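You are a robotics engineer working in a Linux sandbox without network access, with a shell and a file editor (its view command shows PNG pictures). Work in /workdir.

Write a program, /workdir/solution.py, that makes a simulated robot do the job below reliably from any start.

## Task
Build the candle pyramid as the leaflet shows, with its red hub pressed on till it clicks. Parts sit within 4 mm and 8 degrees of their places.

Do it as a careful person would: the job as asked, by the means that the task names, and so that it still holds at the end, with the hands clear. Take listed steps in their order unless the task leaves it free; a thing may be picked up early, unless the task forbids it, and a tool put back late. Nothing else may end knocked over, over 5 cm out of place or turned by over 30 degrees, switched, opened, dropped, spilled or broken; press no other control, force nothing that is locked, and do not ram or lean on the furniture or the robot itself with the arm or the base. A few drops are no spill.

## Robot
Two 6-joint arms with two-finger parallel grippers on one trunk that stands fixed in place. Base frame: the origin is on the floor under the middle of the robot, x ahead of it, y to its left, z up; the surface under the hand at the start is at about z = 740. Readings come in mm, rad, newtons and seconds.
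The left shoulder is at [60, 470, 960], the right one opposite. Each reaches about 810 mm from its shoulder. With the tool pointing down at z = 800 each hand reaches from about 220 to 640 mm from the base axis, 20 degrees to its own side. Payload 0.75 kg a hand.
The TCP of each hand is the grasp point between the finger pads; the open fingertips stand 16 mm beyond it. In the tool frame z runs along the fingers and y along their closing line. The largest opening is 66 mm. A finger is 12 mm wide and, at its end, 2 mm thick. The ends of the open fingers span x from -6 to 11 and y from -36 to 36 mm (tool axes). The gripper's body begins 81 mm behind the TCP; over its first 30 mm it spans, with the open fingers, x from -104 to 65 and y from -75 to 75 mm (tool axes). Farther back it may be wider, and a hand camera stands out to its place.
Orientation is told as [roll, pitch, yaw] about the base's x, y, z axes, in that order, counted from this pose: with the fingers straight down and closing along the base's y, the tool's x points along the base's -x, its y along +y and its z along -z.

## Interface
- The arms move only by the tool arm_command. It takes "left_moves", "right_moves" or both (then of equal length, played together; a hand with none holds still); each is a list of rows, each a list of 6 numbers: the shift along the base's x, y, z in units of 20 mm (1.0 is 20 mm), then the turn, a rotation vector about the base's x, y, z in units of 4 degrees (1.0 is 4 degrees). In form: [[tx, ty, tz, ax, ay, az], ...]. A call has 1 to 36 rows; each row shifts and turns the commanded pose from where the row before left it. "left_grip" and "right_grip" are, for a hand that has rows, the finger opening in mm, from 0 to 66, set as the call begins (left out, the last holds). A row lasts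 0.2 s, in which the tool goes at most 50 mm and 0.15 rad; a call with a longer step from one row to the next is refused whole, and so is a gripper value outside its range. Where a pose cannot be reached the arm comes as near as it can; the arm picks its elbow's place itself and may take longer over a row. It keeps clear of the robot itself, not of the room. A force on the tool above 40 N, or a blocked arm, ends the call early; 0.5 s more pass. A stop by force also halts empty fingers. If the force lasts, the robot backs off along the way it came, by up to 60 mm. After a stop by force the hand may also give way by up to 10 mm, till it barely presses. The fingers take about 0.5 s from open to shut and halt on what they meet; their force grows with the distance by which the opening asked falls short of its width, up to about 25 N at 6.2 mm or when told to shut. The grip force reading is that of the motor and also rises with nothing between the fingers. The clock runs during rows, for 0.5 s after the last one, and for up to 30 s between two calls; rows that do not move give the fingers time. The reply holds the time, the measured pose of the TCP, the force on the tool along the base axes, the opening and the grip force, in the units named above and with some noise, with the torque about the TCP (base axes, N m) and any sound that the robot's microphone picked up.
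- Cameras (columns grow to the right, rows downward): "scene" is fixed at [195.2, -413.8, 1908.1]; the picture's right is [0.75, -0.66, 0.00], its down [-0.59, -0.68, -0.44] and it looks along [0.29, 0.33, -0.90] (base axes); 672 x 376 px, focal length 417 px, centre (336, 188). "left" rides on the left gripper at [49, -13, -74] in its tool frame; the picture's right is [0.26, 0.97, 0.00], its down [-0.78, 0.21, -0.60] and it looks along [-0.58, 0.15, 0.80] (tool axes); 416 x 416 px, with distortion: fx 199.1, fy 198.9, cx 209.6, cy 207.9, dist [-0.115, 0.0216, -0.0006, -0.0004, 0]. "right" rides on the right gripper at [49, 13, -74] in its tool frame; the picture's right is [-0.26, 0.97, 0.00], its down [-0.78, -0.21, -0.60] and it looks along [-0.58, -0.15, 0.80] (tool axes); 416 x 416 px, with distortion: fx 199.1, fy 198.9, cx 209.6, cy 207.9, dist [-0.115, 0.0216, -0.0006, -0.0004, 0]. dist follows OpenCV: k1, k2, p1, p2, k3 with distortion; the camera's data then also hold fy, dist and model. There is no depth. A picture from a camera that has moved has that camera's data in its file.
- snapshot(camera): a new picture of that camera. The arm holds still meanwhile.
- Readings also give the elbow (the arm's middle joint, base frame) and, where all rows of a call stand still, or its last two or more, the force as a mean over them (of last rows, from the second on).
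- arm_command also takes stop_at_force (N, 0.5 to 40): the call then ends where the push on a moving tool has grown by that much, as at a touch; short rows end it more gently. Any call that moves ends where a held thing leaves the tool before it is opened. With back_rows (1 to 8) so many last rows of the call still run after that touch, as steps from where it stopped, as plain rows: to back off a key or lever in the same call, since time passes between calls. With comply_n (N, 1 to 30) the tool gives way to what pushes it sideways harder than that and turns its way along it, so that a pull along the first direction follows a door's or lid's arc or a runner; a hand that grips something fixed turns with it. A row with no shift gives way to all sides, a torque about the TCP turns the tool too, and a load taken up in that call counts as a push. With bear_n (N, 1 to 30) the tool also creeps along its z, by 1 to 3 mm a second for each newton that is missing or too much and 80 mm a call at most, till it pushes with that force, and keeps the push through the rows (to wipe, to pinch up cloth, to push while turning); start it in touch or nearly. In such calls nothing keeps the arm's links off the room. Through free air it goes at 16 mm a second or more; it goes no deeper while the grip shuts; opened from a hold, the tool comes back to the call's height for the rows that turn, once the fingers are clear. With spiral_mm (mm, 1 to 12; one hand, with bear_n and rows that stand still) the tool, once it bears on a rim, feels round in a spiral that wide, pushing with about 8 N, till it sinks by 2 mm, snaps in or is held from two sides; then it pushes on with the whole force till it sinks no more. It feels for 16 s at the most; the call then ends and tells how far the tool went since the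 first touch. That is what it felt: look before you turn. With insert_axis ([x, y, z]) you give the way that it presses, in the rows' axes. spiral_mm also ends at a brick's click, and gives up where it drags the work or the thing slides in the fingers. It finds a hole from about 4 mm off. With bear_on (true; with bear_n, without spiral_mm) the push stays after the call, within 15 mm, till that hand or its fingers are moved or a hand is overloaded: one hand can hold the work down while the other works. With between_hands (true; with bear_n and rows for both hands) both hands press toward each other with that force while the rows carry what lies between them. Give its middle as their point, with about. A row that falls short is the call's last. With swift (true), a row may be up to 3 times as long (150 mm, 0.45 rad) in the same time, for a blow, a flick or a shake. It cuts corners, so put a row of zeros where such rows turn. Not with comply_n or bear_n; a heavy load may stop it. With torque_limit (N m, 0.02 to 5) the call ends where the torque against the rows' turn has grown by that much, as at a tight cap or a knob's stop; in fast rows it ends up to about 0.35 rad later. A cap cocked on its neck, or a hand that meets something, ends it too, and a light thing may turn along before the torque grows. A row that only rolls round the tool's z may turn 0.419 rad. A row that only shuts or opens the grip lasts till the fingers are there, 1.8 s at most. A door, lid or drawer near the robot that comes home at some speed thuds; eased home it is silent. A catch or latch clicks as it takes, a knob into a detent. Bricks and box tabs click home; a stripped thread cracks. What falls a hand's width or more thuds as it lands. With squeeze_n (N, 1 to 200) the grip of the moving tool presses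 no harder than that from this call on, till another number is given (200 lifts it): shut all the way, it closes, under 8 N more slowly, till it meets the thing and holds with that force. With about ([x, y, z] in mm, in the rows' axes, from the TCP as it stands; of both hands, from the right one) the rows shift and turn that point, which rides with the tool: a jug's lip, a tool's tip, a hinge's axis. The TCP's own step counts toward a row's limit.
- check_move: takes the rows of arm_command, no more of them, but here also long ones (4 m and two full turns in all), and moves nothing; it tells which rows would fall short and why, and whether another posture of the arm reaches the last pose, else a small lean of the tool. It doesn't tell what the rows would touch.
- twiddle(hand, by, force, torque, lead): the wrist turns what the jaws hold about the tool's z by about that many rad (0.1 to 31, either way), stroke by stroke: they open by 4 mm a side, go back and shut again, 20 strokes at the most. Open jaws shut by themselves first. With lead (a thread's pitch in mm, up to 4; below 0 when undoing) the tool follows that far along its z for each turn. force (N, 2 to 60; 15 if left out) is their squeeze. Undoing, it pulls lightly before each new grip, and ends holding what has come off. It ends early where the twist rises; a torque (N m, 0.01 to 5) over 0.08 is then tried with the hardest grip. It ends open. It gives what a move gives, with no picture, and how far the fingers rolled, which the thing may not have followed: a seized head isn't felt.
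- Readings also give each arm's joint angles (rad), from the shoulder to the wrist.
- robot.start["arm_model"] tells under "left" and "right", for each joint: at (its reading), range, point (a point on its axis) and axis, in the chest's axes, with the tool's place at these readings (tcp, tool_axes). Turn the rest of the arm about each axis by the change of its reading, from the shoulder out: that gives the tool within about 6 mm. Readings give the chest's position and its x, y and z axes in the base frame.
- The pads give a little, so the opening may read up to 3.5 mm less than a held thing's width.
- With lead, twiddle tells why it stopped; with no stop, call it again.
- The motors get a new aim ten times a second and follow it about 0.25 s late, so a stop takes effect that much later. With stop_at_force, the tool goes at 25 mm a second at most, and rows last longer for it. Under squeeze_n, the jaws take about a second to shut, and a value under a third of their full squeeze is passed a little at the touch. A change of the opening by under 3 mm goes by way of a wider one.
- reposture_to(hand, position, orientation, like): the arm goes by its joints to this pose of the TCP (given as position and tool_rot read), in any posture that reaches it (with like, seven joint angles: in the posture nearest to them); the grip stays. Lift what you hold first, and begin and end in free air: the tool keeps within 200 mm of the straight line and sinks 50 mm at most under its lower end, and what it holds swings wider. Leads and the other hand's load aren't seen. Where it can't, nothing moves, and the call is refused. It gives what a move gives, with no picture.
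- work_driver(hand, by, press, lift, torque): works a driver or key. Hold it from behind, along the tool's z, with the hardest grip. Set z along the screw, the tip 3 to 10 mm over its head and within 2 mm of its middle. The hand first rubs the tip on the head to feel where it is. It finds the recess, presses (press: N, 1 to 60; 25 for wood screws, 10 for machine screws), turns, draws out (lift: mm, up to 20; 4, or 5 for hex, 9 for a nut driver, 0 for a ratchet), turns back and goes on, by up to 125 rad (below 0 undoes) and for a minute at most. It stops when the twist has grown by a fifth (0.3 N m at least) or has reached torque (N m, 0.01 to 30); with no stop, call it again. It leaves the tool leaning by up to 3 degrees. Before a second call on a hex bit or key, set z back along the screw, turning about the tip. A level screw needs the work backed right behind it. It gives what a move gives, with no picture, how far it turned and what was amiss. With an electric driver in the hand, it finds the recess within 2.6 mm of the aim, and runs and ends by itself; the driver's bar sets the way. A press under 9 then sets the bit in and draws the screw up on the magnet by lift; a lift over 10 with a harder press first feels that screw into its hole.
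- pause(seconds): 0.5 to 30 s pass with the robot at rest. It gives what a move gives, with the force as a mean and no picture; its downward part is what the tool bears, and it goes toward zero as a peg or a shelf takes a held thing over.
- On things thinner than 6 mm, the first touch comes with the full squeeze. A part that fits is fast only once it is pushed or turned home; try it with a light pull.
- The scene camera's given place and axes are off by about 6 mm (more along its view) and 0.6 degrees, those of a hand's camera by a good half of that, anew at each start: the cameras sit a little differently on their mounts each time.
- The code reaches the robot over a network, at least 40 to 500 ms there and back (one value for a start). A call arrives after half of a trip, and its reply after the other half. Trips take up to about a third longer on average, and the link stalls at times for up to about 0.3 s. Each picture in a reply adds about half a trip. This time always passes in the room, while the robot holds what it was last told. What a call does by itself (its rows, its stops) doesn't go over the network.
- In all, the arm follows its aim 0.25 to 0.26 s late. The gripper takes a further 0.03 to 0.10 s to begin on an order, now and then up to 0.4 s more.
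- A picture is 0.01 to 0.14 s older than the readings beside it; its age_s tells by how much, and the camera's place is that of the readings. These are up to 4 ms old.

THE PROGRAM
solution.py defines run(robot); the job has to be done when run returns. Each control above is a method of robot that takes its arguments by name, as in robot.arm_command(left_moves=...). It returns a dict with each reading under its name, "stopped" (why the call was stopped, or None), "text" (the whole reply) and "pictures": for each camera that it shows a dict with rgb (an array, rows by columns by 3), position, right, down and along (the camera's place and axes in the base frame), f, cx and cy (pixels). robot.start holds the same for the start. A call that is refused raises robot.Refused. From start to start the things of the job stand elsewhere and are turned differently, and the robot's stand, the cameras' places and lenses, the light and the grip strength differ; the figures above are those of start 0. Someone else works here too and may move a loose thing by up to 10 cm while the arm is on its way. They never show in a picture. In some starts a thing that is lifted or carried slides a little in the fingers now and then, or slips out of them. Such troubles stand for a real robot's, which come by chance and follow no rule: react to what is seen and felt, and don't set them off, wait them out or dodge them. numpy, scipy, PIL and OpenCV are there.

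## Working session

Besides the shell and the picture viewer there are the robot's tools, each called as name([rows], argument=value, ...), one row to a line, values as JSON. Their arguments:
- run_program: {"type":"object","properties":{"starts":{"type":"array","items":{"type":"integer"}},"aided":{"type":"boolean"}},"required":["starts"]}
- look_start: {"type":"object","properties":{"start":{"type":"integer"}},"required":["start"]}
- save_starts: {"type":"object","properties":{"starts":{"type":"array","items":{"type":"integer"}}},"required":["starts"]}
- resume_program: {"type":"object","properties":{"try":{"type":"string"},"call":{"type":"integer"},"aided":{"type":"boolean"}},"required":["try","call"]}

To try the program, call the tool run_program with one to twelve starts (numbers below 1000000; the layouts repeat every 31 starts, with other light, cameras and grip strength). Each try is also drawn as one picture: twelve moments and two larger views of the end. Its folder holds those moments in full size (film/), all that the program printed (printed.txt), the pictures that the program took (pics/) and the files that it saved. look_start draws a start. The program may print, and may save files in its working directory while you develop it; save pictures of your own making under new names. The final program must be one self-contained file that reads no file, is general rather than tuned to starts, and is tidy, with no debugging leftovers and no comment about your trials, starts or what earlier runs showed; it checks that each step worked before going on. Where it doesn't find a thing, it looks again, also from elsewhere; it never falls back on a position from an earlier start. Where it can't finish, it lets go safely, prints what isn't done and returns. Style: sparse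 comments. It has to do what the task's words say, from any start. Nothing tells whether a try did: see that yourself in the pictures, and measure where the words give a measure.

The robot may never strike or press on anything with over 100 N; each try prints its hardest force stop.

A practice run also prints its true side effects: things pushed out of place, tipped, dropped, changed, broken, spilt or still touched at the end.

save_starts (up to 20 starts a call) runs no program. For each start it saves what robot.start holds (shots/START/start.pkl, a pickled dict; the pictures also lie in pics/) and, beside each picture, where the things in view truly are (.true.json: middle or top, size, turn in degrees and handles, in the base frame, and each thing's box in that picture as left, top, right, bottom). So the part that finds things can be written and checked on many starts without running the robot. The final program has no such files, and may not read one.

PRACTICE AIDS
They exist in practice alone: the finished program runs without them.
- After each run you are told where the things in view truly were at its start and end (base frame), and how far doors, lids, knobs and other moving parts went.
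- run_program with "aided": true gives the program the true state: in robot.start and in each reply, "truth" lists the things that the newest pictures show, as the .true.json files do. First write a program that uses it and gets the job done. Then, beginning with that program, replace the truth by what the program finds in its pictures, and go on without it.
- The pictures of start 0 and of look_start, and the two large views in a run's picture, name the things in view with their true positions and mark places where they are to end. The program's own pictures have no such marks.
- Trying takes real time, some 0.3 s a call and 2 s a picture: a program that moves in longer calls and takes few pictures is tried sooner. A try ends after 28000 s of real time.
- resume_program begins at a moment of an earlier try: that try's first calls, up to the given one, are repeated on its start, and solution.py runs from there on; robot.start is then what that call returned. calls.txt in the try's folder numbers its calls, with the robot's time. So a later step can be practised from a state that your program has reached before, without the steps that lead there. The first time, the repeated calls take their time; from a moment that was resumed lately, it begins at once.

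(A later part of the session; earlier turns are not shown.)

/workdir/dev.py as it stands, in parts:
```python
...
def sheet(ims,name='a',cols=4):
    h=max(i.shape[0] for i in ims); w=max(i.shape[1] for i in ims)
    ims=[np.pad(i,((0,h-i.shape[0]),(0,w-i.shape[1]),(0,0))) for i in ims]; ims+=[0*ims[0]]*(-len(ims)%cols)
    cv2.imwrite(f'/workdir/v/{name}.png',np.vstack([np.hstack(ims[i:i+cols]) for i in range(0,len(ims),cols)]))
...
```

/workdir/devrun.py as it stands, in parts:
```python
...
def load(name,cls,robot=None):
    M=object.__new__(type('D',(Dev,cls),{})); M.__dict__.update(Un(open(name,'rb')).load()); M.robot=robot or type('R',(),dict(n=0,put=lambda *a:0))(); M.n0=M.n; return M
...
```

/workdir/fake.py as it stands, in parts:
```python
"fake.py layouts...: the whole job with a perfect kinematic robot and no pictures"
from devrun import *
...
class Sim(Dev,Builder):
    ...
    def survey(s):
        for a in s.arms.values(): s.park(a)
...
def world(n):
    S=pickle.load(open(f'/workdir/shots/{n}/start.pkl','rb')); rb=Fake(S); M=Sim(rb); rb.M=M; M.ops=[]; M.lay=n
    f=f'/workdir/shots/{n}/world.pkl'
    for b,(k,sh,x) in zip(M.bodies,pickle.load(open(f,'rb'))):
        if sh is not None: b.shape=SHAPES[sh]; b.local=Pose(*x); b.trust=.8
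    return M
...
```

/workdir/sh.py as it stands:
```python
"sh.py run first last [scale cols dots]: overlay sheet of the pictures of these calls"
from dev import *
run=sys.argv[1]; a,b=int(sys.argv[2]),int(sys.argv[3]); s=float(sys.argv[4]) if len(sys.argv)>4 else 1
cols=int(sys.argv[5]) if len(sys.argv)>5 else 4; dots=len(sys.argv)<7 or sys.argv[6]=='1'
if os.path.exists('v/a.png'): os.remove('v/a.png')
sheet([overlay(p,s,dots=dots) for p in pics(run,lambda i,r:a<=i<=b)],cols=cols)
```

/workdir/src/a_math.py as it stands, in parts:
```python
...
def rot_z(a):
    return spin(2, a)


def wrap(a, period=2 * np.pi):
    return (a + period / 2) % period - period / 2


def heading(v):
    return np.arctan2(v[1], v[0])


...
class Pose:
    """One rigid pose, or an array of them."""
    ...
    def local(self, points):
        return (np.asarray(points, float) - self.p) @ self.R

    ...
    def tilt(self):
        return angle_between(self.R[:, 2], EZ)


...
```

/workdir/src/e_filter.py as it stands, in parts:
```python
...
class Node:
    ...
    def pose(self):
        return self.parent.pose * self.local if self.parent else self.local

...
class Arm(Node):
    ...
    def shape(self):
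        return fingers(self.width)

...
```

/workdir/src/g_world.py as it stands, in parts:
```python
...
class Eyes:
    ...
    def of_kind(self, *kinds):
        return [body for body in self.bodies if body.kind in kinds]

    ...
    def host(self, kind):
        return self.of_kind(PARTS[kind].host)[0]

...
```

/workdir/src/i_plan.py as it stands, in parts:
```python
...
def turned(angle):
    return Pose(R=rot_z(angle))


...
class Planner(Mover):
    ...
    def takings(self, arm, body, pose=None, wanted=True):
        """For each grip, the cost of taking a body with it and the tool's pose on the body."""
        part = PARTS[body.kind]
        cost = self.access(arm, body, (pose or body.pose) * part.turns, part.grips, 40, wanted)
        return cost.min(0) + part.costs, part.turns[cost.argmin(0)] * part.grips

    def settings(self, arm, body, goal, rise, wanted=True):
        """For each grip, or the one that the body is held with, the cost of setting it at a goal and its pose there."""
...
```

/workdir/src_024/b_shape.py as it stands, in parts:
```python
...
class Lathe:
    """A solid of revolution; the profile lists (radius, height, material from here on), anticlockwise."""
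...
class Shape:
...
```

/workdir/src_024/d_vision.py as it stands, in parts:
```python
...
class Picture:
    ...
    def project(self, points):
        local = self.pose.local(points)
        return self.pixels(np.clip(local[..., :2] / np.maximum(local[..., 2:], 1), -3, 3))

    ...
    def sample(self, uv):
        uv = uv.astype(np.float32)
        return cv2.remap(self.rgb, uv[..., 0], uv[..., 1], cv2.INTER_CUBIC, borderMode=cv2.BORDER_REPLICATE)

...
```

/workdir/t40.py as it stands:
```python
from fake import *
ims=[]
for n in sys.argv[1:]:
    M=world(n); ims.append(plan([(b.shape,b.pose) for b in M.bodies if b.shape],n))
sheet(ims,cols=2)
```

```bash
cd /workdir && grep -v discover runs/028_start175/out.txt | cut -c1-170; cat > t42.py <<'E'
from fake import *
M=world(7); M.survey()
for b in M.bodies: b.shape=None
SH=dict(base=BASE,turntable=TURNTABLE,tree=TREE,pillar=PILLAR,yoke=YOKE,candle=CANDLE,hub=HUB,vane=VANE)
def ev(x,y,yaw,kinds):
    for b in M.bodies: b.shape=None; b.parent=None; b.seat=None
    M.base.shape=BASE; M.base.local=Pose((x,y,740),rot_z(yaw*DEG)); out={}
    for k in STEPS:
        P=PARTS[k]; B=M.of_kind(k)
        for b,s in zip(B,P.seats):
            b.shape=SH[k]; b.parent=M.host(k); b.local=s
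        if k=='vane':
            for b in B[1:]: b.shape=None
            r=[]
            for a in np.arange(0,360,15):
                B[0].local=turned(a*DEG)*P.seats[0]; fine=(P.grips.R[:,0,2]<.75)&(P.grips.R[:,0,2]>-.55)
                r.append([(M.settings(arm,B[0],B[0].pose,P.rise,fine)[0]+P.costs).min() for arm in M.arms.values()])
            out[k]=np.array(r) 
            continue
        if k in kinds: out[k]=np.array([[(M.settings(arm,b,b.pose,P.rise)[0]+P.costs).min() for arm in M.arms.values()] for b in B])
        if k=='hub' and 'vane' not in kinds: break
    return out
def f(c): return '%.1f'%c if c<9 else ' - '
if sys.argv[1]=='pos':
  for x in (500,460,420,380,340,300):
    s=''
    for y in (160,100,40,-20,-80,-140):
        o=ev(x,y,-90,('turntable','hub','vane','yoke'))
        s+=' |'+f(o['turntable'][0,1])+' '+f(o['yoke'][0,1])+' '+f(o['hub'][0,1])+' v%2d,%2d'%tuple((o['vane']<2.5).sum(0))
    print(x,s,flush=True)
else:
  for x,y in ((500,-40),(480,40),(440,0),(420,-80),(400,60),(380,-20),(340,20)):
    s=''
    for yaw in range(0,120,15):
        o=ev(x,y,yaw,('pillar','yoke','candle'))
        s+=' |'+f(o['pillar'][:,1].max())+' '+f(o['yoke'][0,1])+' '+f(o['candle'][:,0].max())+' '+f(o['candle'].min(1).max())
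    print(x,y,s,flush=True)
E
(python t42.py pos > /tmp/a.txt & python t42.py yaw > /tmp/b.txt; wait); cat /tmp/a.txt /tmp/b.txt
```

```text
== checkpoint 27 t=79 cpu 19
[586.13 -35.33 739.54] [array([480., -50., 740.]), array([490., -50., 740.])]
37 at grip [-0.18  0.41  0.66  0.27  0.18  0.03]
39 closed 17.5 [-1.37 -1.63 -2.35 -0.26  0.48 -0.07]
41 lifted 17.5 [-0.86 -0.64  0.68 -0.56 -1.39 -0.44]
41 put down base 1.0 [480. -50. 740.] 0.07
Not in place: 1 x turntable, 3 x tree, 3 x pillar, 1 x yoke, 3 x candle, 1 x hub, 6 x vane
cpu 26.142071205 calls 56
500  |3.5 0.9 1.5 v23, 0 |0.8 0.6 0.8 v20, 0 |0.6 0.4 0.5 v15, 8 |0.5 0.4 0.4 v10,14 |0.4 0.4 0.4 v 0,19 |0.4 0.3 0.3 v 0,22
460  |1.4 0.8 1.1 v24, 0 |0.6 0.5 0.7 v23, 0 |0.5 0.4 0.5 v18,12 |0.5 0.4 0.4 v13,17 |0.4 0.4 0.4 v 4,22 |0.4 0.3 0.3 v 0,24
420  |0.8 0.7 0.8 v24, 0 |0.6 0.5 0.5 v24, 7 |0.5 0.5 0.5 v21,15 |0.5 0.4 0.4 v16,20 |0.4 0.4 0.4 v10,24 |0.4 0.3 0.3 v 0,24
380  |0.7 0.5 0.7 v24, 0 |0.6 0.5 0.5 v24,10 |0.5 0.5 0.4 v24,17 |0.5 0.4 0.4 v19,22 |0.4 0.4 0.4 v14,24 |0.4 0.3 0.3 v 0,24
340  |0.6 0.5 0.7 v24, 0 |0.5 0.5 0.5 v24,13 |0.5 0.5 0.4 v24,19 |0.4 0.4 0.4 v21,24 |0.4 0.4 0.4 v15,24 |0.4 0.4 0.3 v 8,24
300  |0.6 0.5 0.6 v24, 7 |0.5 0.5 0.5 v24,16 |0.5 0.5 0.4 v24,21 |0.5 0.5 0.4 v23,24 |0.4 0.4 0.4 v17,24 |0.4 0.4 0.3 v11,24
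500 -40  |0.9 0.4  -  2.7 |0.8 0.4  -  0.7 |0.8 0.4  -  0.5 |1.8 0.4  -  0.5 |3.0 0.4  -  0.8 | -  0.5  -  3.3 |2.7 0.5  -   -  |1.7 0.5  -   - 
480 40  |2.3 0.5  -  0.7 |1.1 0.5  -  0.5 |1.4 0.4  -  0.5 |2.8 0.4  -  0.6 | -  0.5  -  1.2 | -  1.0  -   -  | -  0.8  -   -  | -  0.5  -  2.8
440 0  |0.9 0.5  -  0.6 |0.8 0.5  -  0.5 |0.7 0.4  -  0.6 |0.9 0.4  -  0.5 |1.9 0.4  -  0.6 | -  0.5  -  1.4 |3.3 0.6  -   -  |1.9 0.5  -  1.4
420 -80  |0.7 0.4  -  0.7 |0.7 0.4  -  0.6 |0.6 0.4  -  0.5 |0.6 0.3  -  0.5 |0.8 0.3  -  0.5 |1.1 0.4  -  0.6 |0.9 0.4  -  1.7 |0.8 0.5  -  3.0
400 60  |2.0 0.5  -  0.5 |1.0 0.5  -  0.5 |0.8 0.5  -  0.5 |1.0 0.4  -  0.6 |2.1 0.4  -  0.6 | -  0.5  -  1.3 | -  0.7 1.2 1.2 | -  0.6 0.9 0.6
380 -20  |0.8 0.5  -  0.6 |0.8 0.5  -  0.6 |0.7 0.4  -  0.6 |0.6 0.4  -  0.6 |0.8 0.4  -  0.6 |1.2 0.4  -  0.6 |1.8 0.4 2.8 1.3 |0.9 0.5  -  0.7
340 20  |0.9 0.5  -  0.6 |0.8 0.5  -  0.6 |0.8 0.5  -  0.6 |0.7 0.4  -  0.6 |0.8 0.4  -  0.6 |1.1 0.4 3.0 0.6 |2.0 0.4 2.4 0.7 |1.2 0.5  -  0.5
```

```bash
cd /workdir && cat > t43.py <<'E'
from fake import *
GH=Shape(Lathe([(0,0,CREAM),(95,0),(82,180),(35,180),(35,225),(0,225)]))
for n in sys.argv[1:]:
    M=world(n); M.survey(); loose=[b for b in M.of_kind(*STEPS) if b.shape]
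    def best(b): return min(M.takings(a,b)[0].min() for a in M.arms.values())
    for b in loose:
        c0=best(b); sh={o:o.shape for o in loose}
        for o in loose:
            if o is not b and (STEPS.index(o.kind)<=STEPS.index(b.kind)): o.shape=None
        c1=best(b)
        if b.kind in('vane','candle','hub'): M.base.shape=GH
        c2=best(b); M.base.shape=BASE
        if c2>9:
            for o in loose:
                if o is not b: o.shape=None
            g=b.pose((20*(b.kind=='vane'),0,0)); d=g-M.arms['left' if g[1]>0 else 'right'].shoulder
            print(n,b.kind,b.pose(b.shape.centre).round(),'dist %d rel yaw %d'%(norm(d[:2]),wrap(heading(b.pose.R[:,0])-heading(d))/DEG),'now %.1f in turn %.1f ghost %.1f alone %.1f'%(c0,c1,c2,best(b)),flush=True)
        for o in loose: o.shape=sh[o]
E
(python t43.py $(seq 0 15) > /tmp/a.txt & python t43.py $(seq 16 30) > /tmp/b.txt; wait); cat /tmp/a.txt /tmp/b.txt
```

```text
1 tree [669. 101. 771.] dist 712 rel yaw -163 now inf in turn inf ghost inf alone 1.4
4 vane [ 613. -150.  748.] dist 663 rel yaw -143 now 2.2 in turn 2.2 ghost inf alone 2.2
8 vane [593. -28. 748.] dist 661 rel yaw 12 now 0.8 in turn 0.8 ghost inf alone 0.8
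10 vane [668.  63. 748.] dist 718 rel yaw -66 now inf in turn inf ghost inf alone inf
11 vane [656.  53. 747.] dist 736 rel yaw 106 now inf in turn inf ghost inf alone inf
16 vane [ 574. -104.  747.] dist 649 rel yaw -126 now 2.2 in turn 2.1 ghost inf alone 2.1
27 vane [267. -79. 748.] dist 417 rel yaw 39 now 1.5 in turn 1.5 ghost inf alone 1.5
29 vane [524. 171. 747.] dist 562 rel yaw 109 now inf in turn inf ghost inf alone inf
```

```bash
cd /workdir && python t40.py 29 27 16 17 20 22 30 3 && python - <<'E'
import cv2
im=cv2.imread('/workdir/v/a.png'); cv2.imwrite('/workdir/v/a.png',cv2.resize(im,None,fx=.8,fy=.8,interpolation=cv2.INTER_AREA))
E
```

```text
(no output)
```

View /workdir/v/a.png

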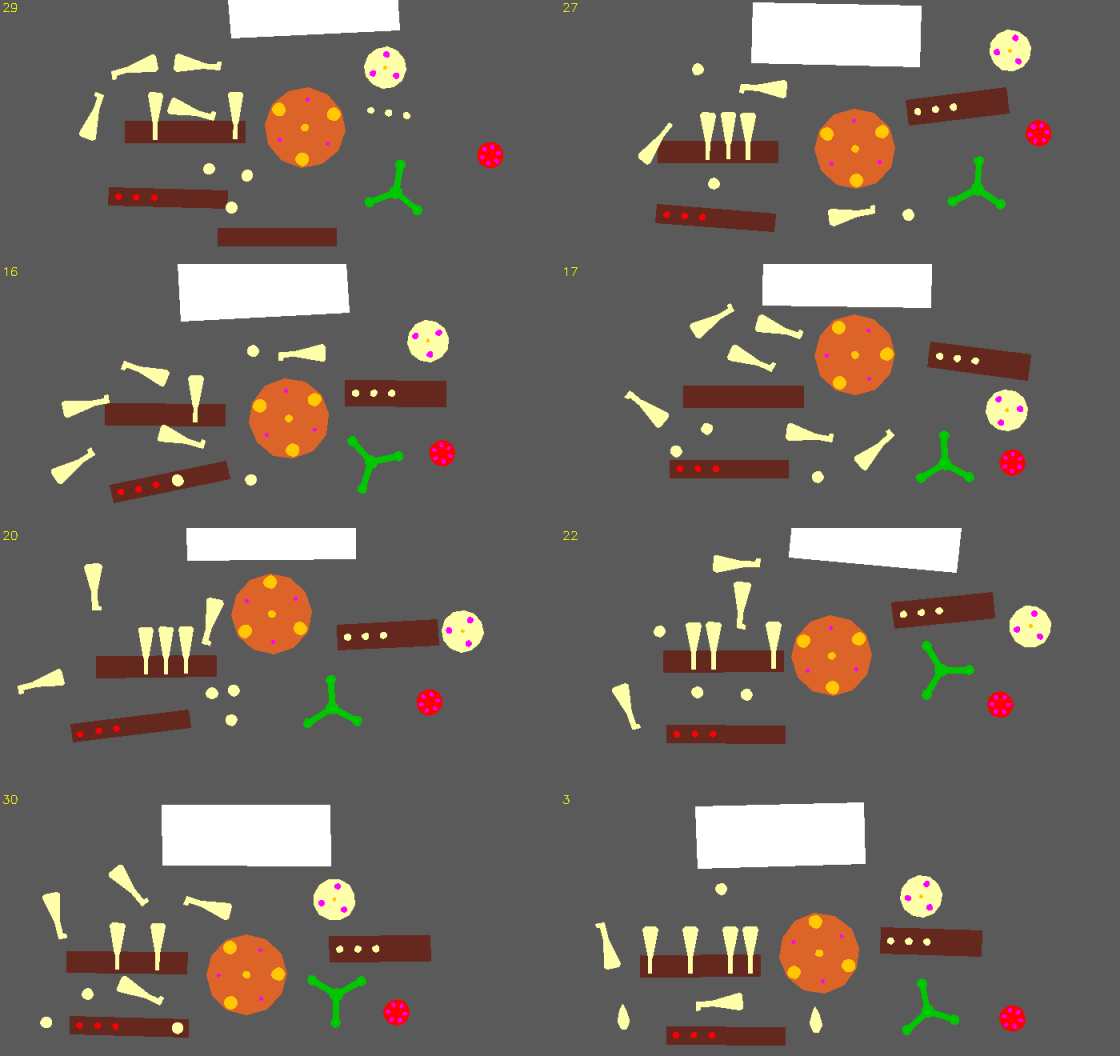

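```bash
cd /workdir && cut -c1-300 runs/027_start153/out.txt | head -8; grep -o "[0-9]* [a-z]* discover\|('rack[^)]*)\|unsure ra[-0-9.]*" runs/026_start142/out.txt | tr '\n' ' '; python sh.py 027_start153 5 12 0.9 3 1
```

```text
5 scene discover 6.5s [('base', 0, 482, -110, 0.97), ('leaflet', 1, 722, -135, 1.0), ('yoke', 2, 323, -339, 1.0), ('hub', 3, 419, -574, 0.98), ('turntable', 4, 633, -309, 0.89), ('rack', 7, 302, 229, 0.93), ('rack', 7, 207, -40, 0.89)] unsure ra pi pi pi tr tr tr ca ca ca va va va va va va
7 left discover 3.1s [('rack', 8, 473, 185, 0.96), ('pillar', 9, 531, -280, 0.84), ('tree', 10, 381, 125, 1.0), ('tree', 10, 365, 30, 1.0), ('candle', 12, 308, 354, 1.0), ('candle', 12, 307, 309, 1.0), ('candle', 12, 305, 267, 1.0), ('vane', 14, 462, 60, 1.0), ('vane', 13, 637, 106, 1.0), ('vane', 1
10 right discover 0.3s [('pillar', 9, 512, -366, 0.98)] unsure pi tr0.1 tr0.1 tr ca0.2 ca0.1 ca0.0
13 left discover 0.2s [('tree', 10, 283, 70, 0.93)] unsure pi tr0.2
15 right discover 0.2s [] unsure pi tr0.2
17 left discover 0.1s [] unsure pi tr0.2
19 left discover 0.2s [] unsure yo0.1 pi tr0.2
21 right discover 0.2s [] unsure pi tr0.2
5 scene discover ('rack', 8, 375, 299, 0.92) 7 left discover ('rack', 6, 408, -265, 0.95) 10 right discover 13 left discover 15 left discover 17 right discover 19 right discover 21 left discover unsure ra 23 right discover 25 left discover 27 left discover 29 right discover unsure ra 31 left discover unsure ra 33 left discover unsure ra 
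```

View /workdir/v/a.png

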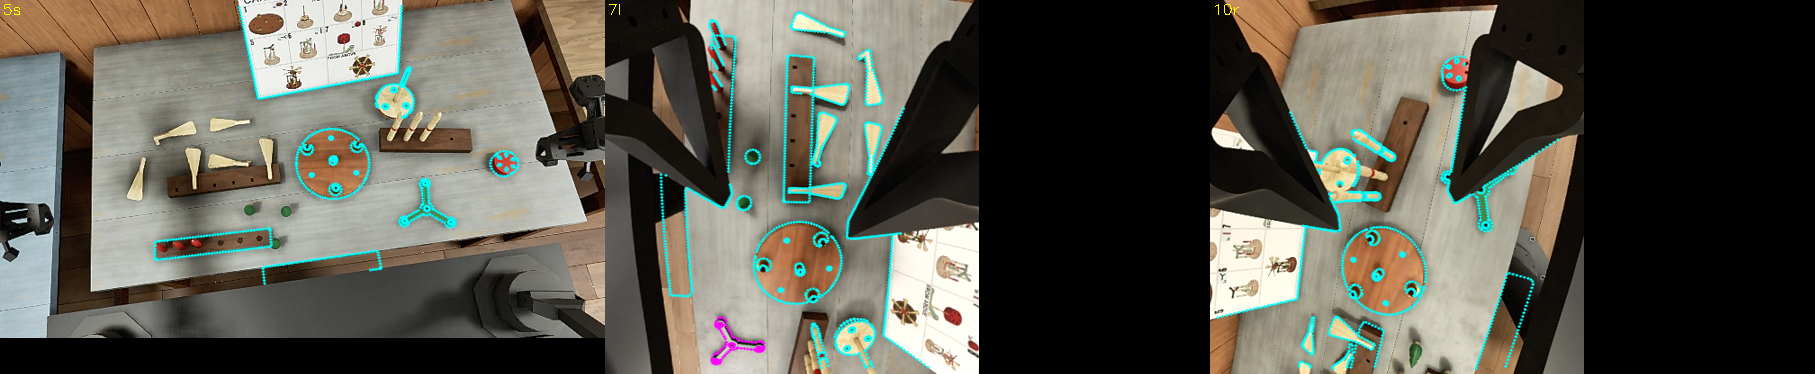

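```bash
cd /workdir && cat > t44.py <<'E'
from fake import *
D={k:[] for k in RACKS}
for n in range(31):
    M=world(n)
    for k in RACKS:
        R=[r for r in M.of_kind('rack') if r.shape is RACKS[k]]
        if len(R)!=1: print(n,k,len(R),[(r.pose.p.round(),[kk for kk in RACKS if RACKS[kk] is r.shape]) for r in M.of_kind('rack')]); continue
        X=R[0].pose; X=X*turned(np.pi*(X.R[1,0]>0))
        P=sorted([X.local(b.pose.p) for b in M.of_kind(k) if b.shape and (k!='vane' or b.pose.tilt()<.15)],key=lambda p:p[0])
        if k=='vane': D[k]+=P
        elif len(P)==3: D[k].append(np.ravel(P))
for k in ('pillar','candle'): print(k,np.median(D[k],0),np.std(D[k],0))
print(np.sort(np.array(D['vane'])[:,0]).round(),np.median(D['vane'],0))
# table edges from the scene pictures
ims=[]
for n in range(31):
    S=pickle.load(open(f'shots/{n}/start.pkl','rb')); p=Picture('scene',S['pictures']['scene']); M=world(n)
    X,Y=np.meshgrid(np.arange(850,100,-5.),np.arange(750,-850,-5.),indexing='ij')
    im=np.ascontiguousarray(np.clip(p.sample(p.project(np.stack([X,Y,0*X+740],-1))),0,255).astype(np.uint8)[...,::-1])
    pts=np.vstack([b.pose(b.shape.corners) for b in M.of_kind('base',*STEPS) if b.shape]); uv=np.stack([(750-pts[:,1])/5,(850-pts[:,0])/5],1).astype(np.int32)
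    cv2.polylines(im,[cv2.convexHull(uv)],True,(0,255,255)); cv2.rectangle(im,(int(250/5),int((850-520)/5)),(int(1150/5),int((850-280)/5)),(255,0,255)); cv2.putText(im,str(n),(2,14),0,.5,(0,255,255),1); ims.append(im)
sheet(ims,cols=5)
E
python t44.py
```

```text
15 pillar 0 [(array([333., 188., 740.]), ['candle']), (array([473., 188., 740.]), ['vane']), (array([0., 0., 0.]), [])]
18 candle 0 [(array([365., 289., 739.]), ['vane']), (array([ 425., -253.,  741.]), ['pillar']), (array([0., 0., 0.]), [])]
29 pillar 0 [(array([306., 231., 738.]), ['candle']), (array([208., -43., 741.]), ['candle']), (array([471., 187., 739.]), ['vane'])]
29 candle 2 [(array([306., 231., 738.]), ['candle']), (array([208., -43., 741.]), ['candle']), (array([471., 187., 739.]), ['vane'])]
pillar [-100.53   -0.17   14.53  -55.31   -0.19   14.48  -10.06   -0.19   14.69] [0.28 0.26 0.31 0.23 0.25 0.31 0.23 0.28 0.32]
candle [-125.4    -0.07    5.38  -80.07   -0.45    5.48  -35.27   -0.09    5.89] [104.19  13.86   1.85 104.46  15.3    1.66 104.57  16.63   1.6 ]
[-206. -201. -127. -126. -126. -126. -125. -121.  -77.  -76.  -76.  -76.  -76.  -75.  -75.  -75.  -75.  -75.  -75.  -28.  -28.  -27.  -26.  -26.  -26.  -26.  -26.  -26.  -26.  -26.  -26.  -25.  -25.
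  -25.  -25.  -25.  -25.  -25.  -25.  -24.   23.   24.   24.   24.   24.   24.   24.   25.   25.   25.   25.   25.   25.   25.   26.   73.   74.   74.   74.   75.   75.   75.   75.   75.   76.   76.
   76.   77.  123.  124.  124.  125.  125.  125.  125.  125.  125.  125.  125.  125.  125.  125.  125.  126.] [ 23.76 -12.33  25.25]
```

View /workdir/v/a.png

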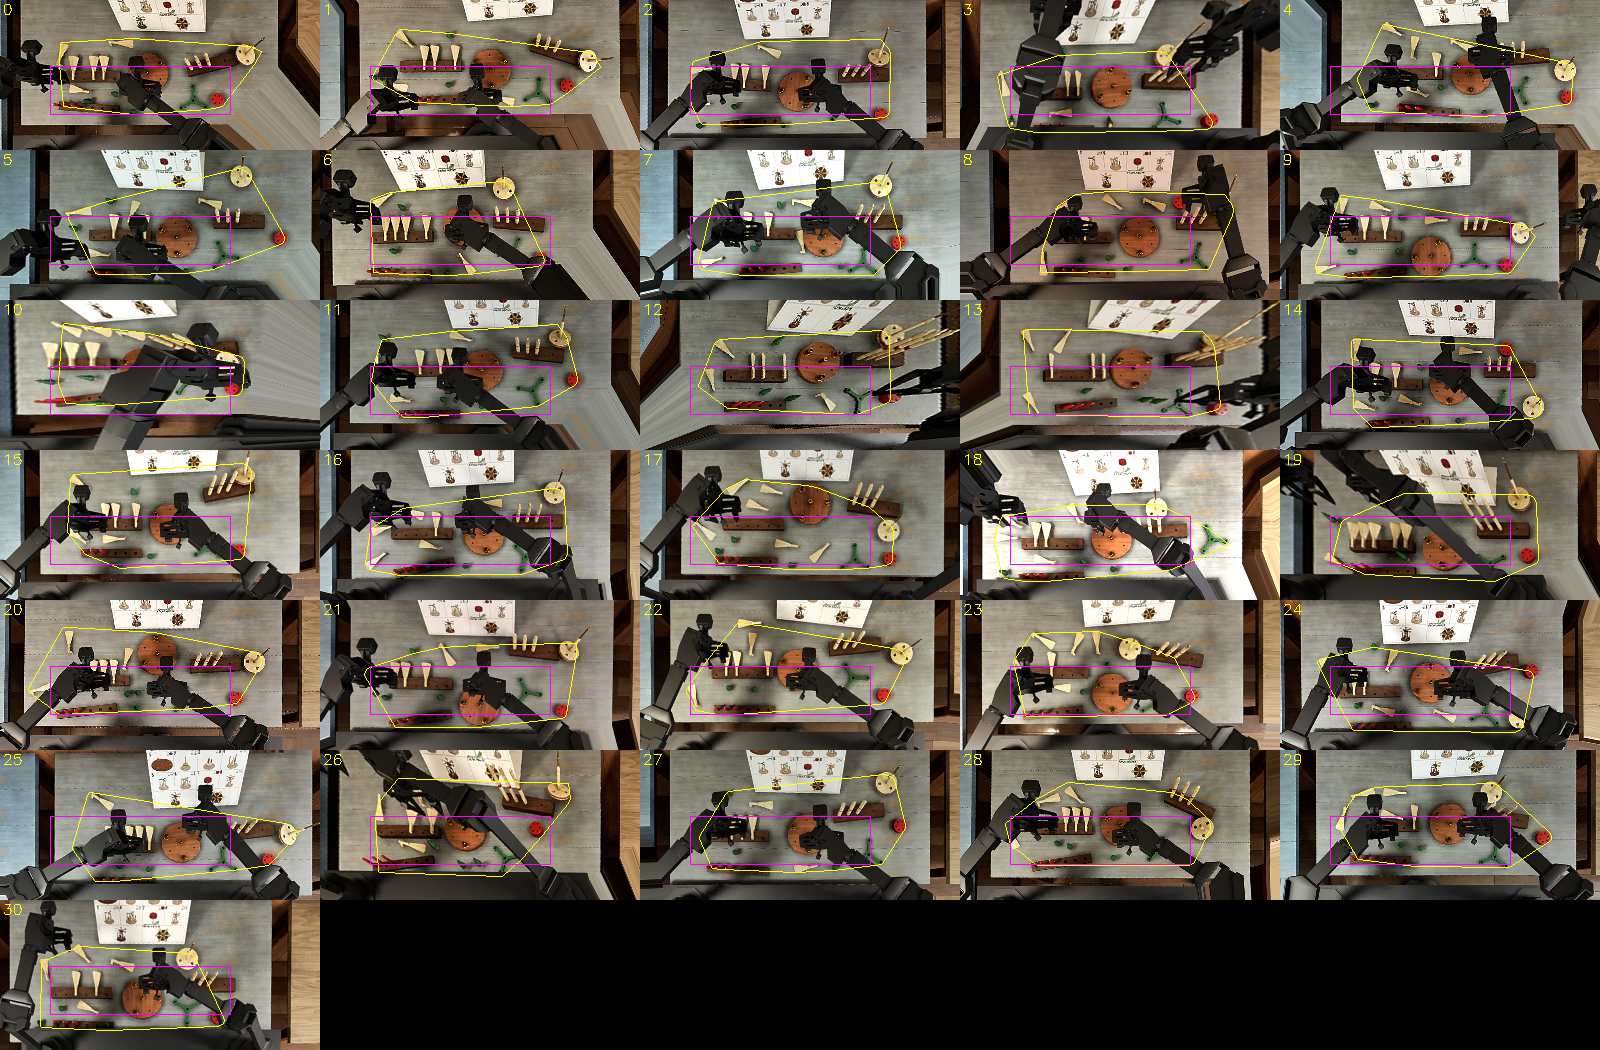

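```bash
cd /workdir && cat > t44.py <<'E'
from fake import *
for n in range(31):
    M=world(n)
    for k in RACKS:
        R=[r for r in M.of_kind('rack') if r.shape is RACKS[k]]
        if len(R)!=1: continue
        X=R[0].pose; X=X*turned(np.pi*(X.R[1,0]>0))
        P=np.array(sorted([X.local(b.pose.p) for b in M.of_kind(k) if b.shape and (k!='vane' or b.pose.tilt()<.15)],key=lambda p:p[0]))
        if len(P) and (k=='vane' and (np.abs(wrap(P[:,0]-25,50))>5).any() or k=='candle' and norm(P[0,:2]-(-125,0))>5): print(n,k,X.p.round(),P.round().tolist())
E
python t44.py
```

```text
13 vane [465. 189. 740.] [[-206.0, -184.0, 6.0], [-201.0, 127.0, 23.0], [-127.0, -11.0, 23.0], [74.0, -9.0, 24.0], [123.0, -12.0, 24.0]]
20 candle [306. 324. 739.] [[-128.0, -6.0, 4.0], [-81.0, -3.0, 6.0], [-36.0, -3.0, 6.0]]
28 candle [ 209. -321.  741.] [[-687.0, 74.0, 3.0], [-643.0, 82.0, 3.0], [-599.0, 89.0, 4.0]]
```

```bash
cd /workdir; wc -l src/*.py; cat src/a_math.py src/b_shape.py src/c_parts.py
```

```text
   146 src/a_math.py
   173 src/b_shape.py
    83 src/c_parts.py
   286 src/d_vision.py
   241 src/e_filter.py
   146 src/f_detect.py
   180 src/g_world.py
   297 src/h_motion.py
   207 src/i_plan.py
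   202 src/j_handle.py
   175 src/k_build.py
  2136 total
"""Builds the candle pyramid with two soft arms.

Every part has a 3D model whose outline is fitted to the pictures.  One Kalman filter holds the poses of all parts
and the errors of both arms, so each picture also calibrates the robot.  While one hand sets a part, the other
watches from the side.
"""
import contextlib
import functools
import itertools

import cv2
import numpy as np
from scipy.spatial import ConvexHull

DEG = np.pi / 180
EX, EY, EZ = np.eye(3)
TABLE_Z = 740.0
HANDS = ("left", "right")
OTHER = {"left": "right", "right": "left"}
norm = np.linalg.norm
cv2.setNumThreads(1)


# ---------------------------------------------------------------- poses

def vec(*values):
    return np.array(values, float)


def unit(v):
    return v / max(norm(v), 1e-12)


def cross(a, b):
    return vec(a[1] * b[2] - a[2] * b[1], a[2] * b[0] - a[0] * b[2], a[0] * b[1] - a[1] * b[0])


def skew(v):
    return np.array([[0, -v[2], v[1]], [v[2], 0, -v[0]], [-v[1], v[0], 0]], float)


def rot(w):
    return cv2.Rodrigues(np.asarray(w, float))[0]


def rotvec(R):
    w = vec(R[2, 1] - R[1, 2], R[0, 2] - R[2, 0], R[1, 0] - R[0, 1]) / 2
    s, c = norm(w), (np.trace(R) - 1) / 2
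    if s < 1e-4 and c < 0:
        return cv2.Rodrigues(np.ascontiguousarray(R))[0].ravel()
    return w * (np.arctan2(s, c) / s if s > 1e-12 else 1.0)


def spin(axis, a):
    """Rotation matrices about a coordinate axis, for one angle or many."""
    j, k = (axis + 1) % 3, (axis + 2) % 3
    R = np.zeros(np.shape(a) + (3, 3))
    R[..., axis, axis] = 1
    R[..., j, j] = R[..., k, k] = np.cos(a)
    R[..., k, j] = np.sin(a)
    R[..., j, k] = -R[..., k, j]
    return R


def rot_x(a):
    return spin(0, a)


def rot_y(a):
    return spin(1, a)


def rot_z(a):
    return spin(2, a)


def wrap(a, period=2 * np.pi):
    return (a + period / 2) % period - period / 2


def heading(v):
    return np.arctan2(v[1], v[0])


def level(a):
    return np.stack([np.cos(a), np.sin(a), 0 * a], -1)


def angle_between(a, b):
    return np.arctan2(norm(cross(a, b)), a @ b)


def turn_onto(a, b):
    return rot(unit(cross(a, b)) * angle_between(a, b))


class Pose:
    """One rigid pose, or an array of them."""
    __slots__ = ("p", "R")

    def __init__(self, p=(0, 0, 0), R=None):
        self.p = np.array(p, float)
        self.R = np.eye(3) if R is None else R
        if self.p.ndim > 1 or self.R.ndim > 2:
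            count = np.broadcast_shapes(self.p.shape[:-1], self.R.shape[:-2])
            self.p, self.R = np.broadcast_to(self.p, count + (3,)), np.broadcast_to(self.R, count + (3, 3))

    def __mul__(self, other):
        return Pose(self.p + (self.R @ other.p[..., None])[..., 0], self.R @ other.R)

    def __getitem__(self, index):
        return Pose(self.p[index], self.R[index])

    def __call__(self, points):
        return np.asarray(points, float) @ self.R.swapaxes(-1, -2) + (self.p[..., None, :] if self.p.ndim > 1 else self.p)

    def inv(self):
        return Pose(-(self.p[..., None, :] @ self.R)[..., 0, :], self.R.swapaxes(-1, -2))

    def local(self, points):
        return (np.asarray(points, float) - self.p) @ self.R

    def shifted(self, d):
        return Pose(self.p + d, self.R)

    def moved(self, twist):
        return Pose(self.p + twist[:3], rot(twist[3:]) @ self.R)

    def twist_to(self, other):
        return np.concatenate([other.p - self.p, rotvec(other.R @ self.R.T)])

    def tilt(self):
        return angle_between(self.R[:, 2], EZ)


def lever(arm):
    """Carries a twist to a point that lies `arm` away."""
    M = np.eye(6)
    M[:3, 3:] = -skew(arm)
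    return M


def in_axes(R):
    M = np.zeros((6, 6))
    M[:3, :3] = M[3:, 3:] = R
    return M


# ---------------------------------------------------------------- solids

TABLE, WOOD, DARK, BRASS, CREAM, RED, GREEN, RACK, BLACK, PALE, ANY = range(11)


class Lathe:
    """A solid of revolution; the profile lists (radius, height, material from here on), anticlockwise."""

    def __init__(self, profile, xy=(0, 0)):
        rows, material = [], None
        for row in profile:
            material = row[2] if len(row) > 2 else material
            rows.append((row[0], row[1], material))
        self.r, self.z, material = np.array(rows, float).T
        self.material = material[:-1].astype(int)
        self.origin = vec(*xy, 0)
        self.dr, self.dz = np.diff(self.r), np.diff(self.z)
        self.flat = np.abs(self.dz) < 1e-6
        self.slope = self.dr / np.where(self.flat, 1, self.dz)
        self.centre = self.origin + EZ * (self.z.min() + self.z.max()) / 2
        self.radius = np.hypot(self.r, self.z - self.centre[2]).max()

    def cast(self, eye, rays):
        o = eye - self.origin
        dx, dy, dz = rays[:, :1], rays[:, 1:2], rays[:, 2:]
        r_eye = self.r[:-1] + self.slope * (o[2] - self.z[:-1])
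        a = dx * dx + dy * dy - (self.slope * dz) ** 2
        b = o[0] * dx + o[1] * dy - r_eye * self.slope * dz
        c = o[0] ** 2 + o[1] ** 2 - r_eye ** 2
        with np.errstate(all="ignore"):
            t = c / (np.sign(self.dz) * np.sqrt(b * b - a * c) - b)
            s = (o[2] + t * dz - self.z[:-1]) / self.dz
            f = self.flat
            if f.any():
                t[:, f] = tf = (self.z[:-1][f] - o[2]) / dz
                s[:, f] = (np.hypot(o[0] + tf * dx, o[1] + tf * dy) - self.r[:-1][f]) / self.dr[f]
            t = np.where((s >= 0) & (s <= 1) & (t > 1), t, np.inf)
        return t.min(1), self.material[t.argmin(1)]

    def edges(self, eye, step):
        o = eye - self.origin
        rho, phi = np.hypot(o[0], o[1]) + 1e-9, heading(o)
        need = self.dz * self.r[:-1] + self.dr * (o[2] - self.z[:-1])
        points, tangents = [], []
        for i in np.flatnonzero(np.abs(need) < np.abs(self.dz) * rho):
            n = max(1, round(np.hypot(self.dr[i], self.dz[i]) / step))
            s = (np.arange(n)[:, None] + 0.5) / n
            half = np.arccos(need[i] / (self.dz[i] * rho))
            for out in (level(phi + half), level(phi - half)):
                along = out * self.dr[i] + EZ * self.dz[i]
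                points.append(out * self.r[i] + EZ * self.z[i] + s * along)
                tangents.append(np.broadcast_to(along, (n, 3)))
        last = len(self.dz) - 1
        for i in np.flatnonzero(self.r > 0.8):
            n = max(12, int(2 * np.pi * self.r[i] / step))
            a = np.arange(n) * 2 * np.pi / n
            below, above = max(i - 1, 0), min(i, last)
            front = [self.dz[k] * rho * np.cos(a) > need[k] for k in (below, above)]
            plain = below != above and self.material[below] == self.material[above]
            a = a[front[0] ^ front[1] if plain else front[0] | front[1]] + phi
            c, s = np.cos(a), np.sin(a)
            points.append(np.stack([self.r[i] * c, self.r[i] * s, 0 * a + self.z[i]], 1))
            tangents.append(np.stack([-s, c, 0 * a], 1))
        return np.concatenate(points) + self.origin, np.concatenate(tangents)

    def distance(self, points):
        d = points - self.origin
        r, z = np.hypot(d[:, :1], d[:, 1:2]) - self.r[:-1], d[:, 2:] - self.z[:-1]
        s = np.clip((r * self.dr + z * self.dz) / (self.dr ** 2 + self.dz ** 2), 0, 1)
        gap = np.hypot(r - s * self.dr, z - s * self.dz).min(1)
        inside = (((z > 0) != (z > self.dz)) & (r < self.slope * z)).sum(1) % 2 == 1
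        return np.where(inside, -gap, gap)

    def corners(self):
        ring = np.array([level(a) for a in np.arange(12) * np.pi / 6])
        return np.concatenate([ring * r + EZ * z for r, z in zip(self.r, self.z)]) + self.origin


class Convex:
    def __init__(self, points, material):
        self.points = np.array(points, float)
        hull = ConvexHull(self.points)
        _, first, face = np.unique(hull.equations.round(3) + 0.0, axis=0, return_index=True, return_inverse=True)
        face = face.ravel()
        self.normals, self.offsets = hull.equations[first, :3], hull.equations[first, 3]
        lines = [(np.delete(tri, k), (face[i], face[j])) for i, tri in enumerate(hull.simplices)
                 for k, j in enumerate(hull.neighbors[i]) if face[i] < face[j]]
        self.ends = self.points[np.array([line[0] for line in lines])]
        self.faces = np.array([line[1] for line in lines])
        self.material = material
        self.centre = (self.points.min(0) + self.points.max(0)) / 2
        self.radius = norm(self.points - self.centre, axis=1).max()

    def cast(self, eye, rays):
        rate = rays @ self.normals.T
        with np.errstate(all="ignore"):
            t = -(self.normals @ eye + self.offsets) / rate
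        enter, leave = np.where(rate < 0, t, -np.inf).max(1), np.where(rate > 0, t, np.inf).min(1)
        return np.where((enter <= leave) & (enter > 0), enter, np.inf), np.full(len(rays), self.material)

    def edges(self, eye, step):
        front = (self.normals @ eye + self.offsets > 0)[self.faces]
        ends = self.ends[front[:, 0] ^ front[:, 1]]
        along = ends[:, 1] - ends[:, 0]
        count = np.round(norm(along, axis=1) / step + 0.2).astype(int)
        line = np.repeat(np.arange(len(ends)), count)
        s = (np.arange(len(line)) - (np.cumsum(count) - count)[line] + 0.5) / count[line]
        return ends[line, 0] + s[:, None] * along[line], along[line]

    def distance(self, points):
        return (points @ self.normals.T + self.offsets).max(1)

    def corners(self):
        return self.points


def box(x, y, z, material, pose=Pose()):
    return Convex(pose(list(itertools.product(x, y, z))), material)


def spot(radius, z, xy=(0, 0), material=DARK):
    return Lathe([(radius, z + 0.05, material), (0, z + 0.05)], xy)


class Shape:
    def __init__(self, *pieces):
        self.pieces = pieces
        self.materials = {int(m) for piece in pieces for m in np.ravel(piece.material)}
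        self.corners = np.concatenate([piece.corners() for piece in pieces])
        self.centre = (self.corners.min(0) + self.corners.max(0)) / 2
        self.radius = norm(self.corners - self.centre, axis=1).max() * 1.02

    def skin(self):
        """Points spread over the surface."""
        eyes = self.centre + 1000 * np.array([*itertools.product((-1, 1), repeat=3), EX, EY, EZ])
        points = np.concatenate([piece.edges(eye, 4)[0] for piece in self.pieces for eye in eyes])
        return points[np.unique((points / 7).round(), axis=0, return_index=True)[1]]

    def distance(self, points, limit):
        """Distance of each point from the solid, exact up to its limit."""
        result = limit.copy()
        for piece in self.pieces:
            near = np.flatnonzero(norm(points - piece.centre, axis=1) - piece.radius < result)
            if len(near):
                result[near] = np.minimum(result[near], piece.distance(points[near]))
        return result


def passes(ball, eye, rays):
    d = ball.centre - eye
    gap = d @ d - ball.radius ** 2
    return np.flatnonzero(rays @ d > (np.sqrt(gap) if gap > 0 else -np.inf))


def cast(scene, eye, rays):
    """Distance, scene index and material that each unit ray meets first; the scene lists (shape, pose)."""
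    depth = np.full(len(rays), np.inf)
    owner, material = np.full(len(rays), -1), np.full(len(rays), ANY)
    for k, (shape, pose) in enumerate(scene):
        o, local = pose.local(eye), rays @ pose.R
        near = passes(shape, o, local)
        local = local[near]
        for piece in shape.pieces if len(near) else ():
            some = passes(piece, o, local)
            if len(some):
                t, m = piece.cast(o, local[some])
                nearer = t < depth[near[some]]
                hit = near[some][nearer]
                depth[hit], owner[hit], material[hit] = t[nearer], k, m[nearer]
    return depth, owner, material


# ---------------------------------------------------------------- the parts (mm, z up as they stand)

PIXEL_ORIGIN = -0.5


def ring(radius, first, count=3):
    return [radius * level(first * DEG + 2 * np.pi * k / count)[:2] for k in range(count)]


PILLAR_HOLES, CUPS = ring(70, 90), ring(79.5, 30)
BASE = Shape(
    Lathe([(0, 0, WOOD), (97, 0), (100, 3), (100, 14.5), (96, 20), (0, 20)]),
    Lathe([(8.8, 20, BRASS), (8.8, 40), (5.4, 40, DARK), (0, 40)]),
    *[spot(4, 20, xy) for xy in PILLAR_HOLES],
    *[Lathe([(15.3, 20, BRASS), (16, 22), (9.3, 22), (9.3, 36.5), (7.5, 36.5, DARK), (0, 36.5)], xy) for xy in CUPS])
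PILLAR = Shape(Lathe([(0, 0, CREAM), (2.4, 0), (3.9, 3), (3.9, 12), (8, 12), (8, 31), (7.1, 35), (7.1, 80), (7.9, 81, RED), (7.9, 93, CREAM),
                      (7.1, 94), (7.1, 139), (8, 143), (8, 162), (3.9, 162), (3.9, 171), (2.4, 174), (0, 174)]))
YOKE = Shape(
    Lathe([(0, 0, GREEN), (15.6, 0), (15.6, 10), (6.8, 10, DARK), (0, 10)]),
    *[Lathe([(0, 0, GREEN), (11.8, 0), (11.8, 10), (5.9, 10, DARK), (0, 10)], xy) for xy in PILLAR_HOLES],
    *[box((12, 62), (-6.8, 6.8), (0.5, 9.4), GREEN, Pose(R=rot_z(heading(xy)))) for xy in PILLAR_HOLES])
TREE_HOLES = ring(34, 0)
TURNTABLE = Shape(
    Lathe([(0, 0, BRASS), (3, 0), (3.8, 1), (3.8, 24), (0, 24)]),
    Lathe([(0, 24, CREAM), (52, 24), (52, 27, RED), (52, 33.7, CREAM), (52, 37), (0, 37)]),
    Lathe([(0, 37, CREAM), (7, 37), (7, 101.5), (6, 104), (7.3, 116), (4.7, 124.4), (0, 124.4)]),
    Lathe([(0, 124.4, BRASS), (3.7, 124.4), (3.7, 196), (2.3, 196), (2.3, 205), (1, 208), (0, 208)]),
    *[spot(7.2, 37, xy) for xy in TREE_HOLES])
TREE = Shape(Lathe([(0, 0, CREAM), (5.8, 0), (6.8, 1), (6.8, 16, GREEN), (14, 16), (14, 23.6), (6.5, 34), (11, 34), (4, 47.5), (8, 47.5),
                    (0.6, 64), (0, 64)]))
CANDLE = Shape(Lathe([(0, 0, RED), (6.1, 0), (7, 1.3), (7, 68), (2.9, 75), (0, 75)]))
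SLOTS = [Pose(R=rot_z(k * np.pi / 3)) * Pose((21.1, 0, 28)) for k in range(6)]
HUB = Shape(Lathe([(0, 0, RED), (29, 0), (32, 2.2), (32, 26.8), (31.3, 28), (0, 28)]),
            *[box((-4.55, 4.55), (-3.05, 3.05), (-0.1, 0.05), DARK, slot) for slot in SLOTS])
VANE = Shape(
    box((-5.7, 38.5), (-4.3, 4.3), (0, 9.2), CREAM), box((-4.4, 4.4), (-2.95, 2.95), (-16.4, 0), CREAM),
    Convex(Pose((0, 0, 4.8), rot_x(35 * DEG))([(x, side * y, z) for x, y in ((33.3, 5.8), (102.6, 21.2), (107.1, 19.6), (110.3, 15.3))
                                               for side in (-1, 1) for z in (-1.25, 1.25)]), CREAM))
RACKS = {kind: Shape(box((-x / 2, x / 2), (-y / 2, y / 2), (0, z), RACK))
         for kind, x, y, z in (("pillar", 252, 64, 26), ("candle", 296, 44, 16), ("vane", 300, 53, 24))}
LEAFLET = Shape(box((0, 3), (-210, 210), (0, 297), PALE, Pose(R=rot_y(30 * DEG))))


PAD = vec(3.3, 0, 16)


@functools.lru_cache(16)
def fingers(width):
    blade = vec((-1.5, 0, 16), (8.05, 0, 16), (-1.5, 2.55, 16), (8.05, 2.55, 16),
                (-21.9, 5.7, -40), (19.5, 5.7, -40), (-21.9, 26.7, -40), (19.5, 26.7, -40))
    return Shape(*[Convex((blade + EY * width / 2) * (1, side, 1), BLACK) for side in (-1, 1)])


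@functools.lru_cache(16)
def hand_body(width):
    root = vec((-22.5, 5, -39), (21, 5, -39), (-22.5, 27, -39), (21, 28, -39),
               (-30, 6, -56), (29, 6, -52), (-30, 30, -56), (29, 31, -52),
               (-28, 6, -74), (24, 6, -74), (-28, 29, -74), (24, 29, -74))
    return Shape(*[Convex((root + EY * width / 2) * (1, side, 1), BLACK) for side in (-1, 1)],
                 box((-30, 22), (-77, 77), (-97, -72), BLACK), box((-36, 22), (-30, 30), (-230, -97), BLACK),
                 box((-114, -36), (-25, 25), (-136, -97), BLACK))


@functools.lru_cache(16)
def hand_balls(width):
    """The gripper as balls (x, y, z, radius), with a margin that grows away from the fingertips."""
    balls = [(52, y, -79, 19) for y in (-13, 13)] + [(32, 0, -86, 14), (-52, 0, -124, 18), (-10, 0, -115, 38), (-10, 0, -152, 42)]
    balls += [(x, y, -84, 19) for x in (-17, 8) for y in np.linspace(-64, 64, 7)]
    balls += [(x, y, -116, 24) for x in (-97, -76) for y in (-11, 11)]
    for back in (1.8, 7, 14, 24, 36, 51, 68):
        r = min(1.4 + 0.18 * back, 14)
        balls += [(x, side * (width / 2 + min(0.1 * back, 6) + r), 16 - back, r) for side in (-1, 1)
                  for x in np.linspace(-1.5 - 0.365 * back + 0.8 * r, 8.05 + 0.25 * back - 0.8 * r, 3)]
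    return np.array(balls)


CAMERA_BODY = Shape(box((26, 70), (-34, 34), (-104, -62), BLACK))
UPPER_LINK, LOWER_LINK = Shape(box((-45, 45), (-45, 45), (0, 345), BLACK)), Shape(box((-42, 42), (-42, 42), (-100, 300), BLACK))
STAND_EDGE = 178, 838
STAND = Shape(box((-400, STAND_EDGE[0]), (-640, 640), (TABLE_Z, STAND_EDGE[1]), ANY),
              *[Lathe([(0, 836, ANY), (105, 836), (75, 900), (60, 1010), (0, 1010)], (60, y)) for y in (-470, 470)])
```

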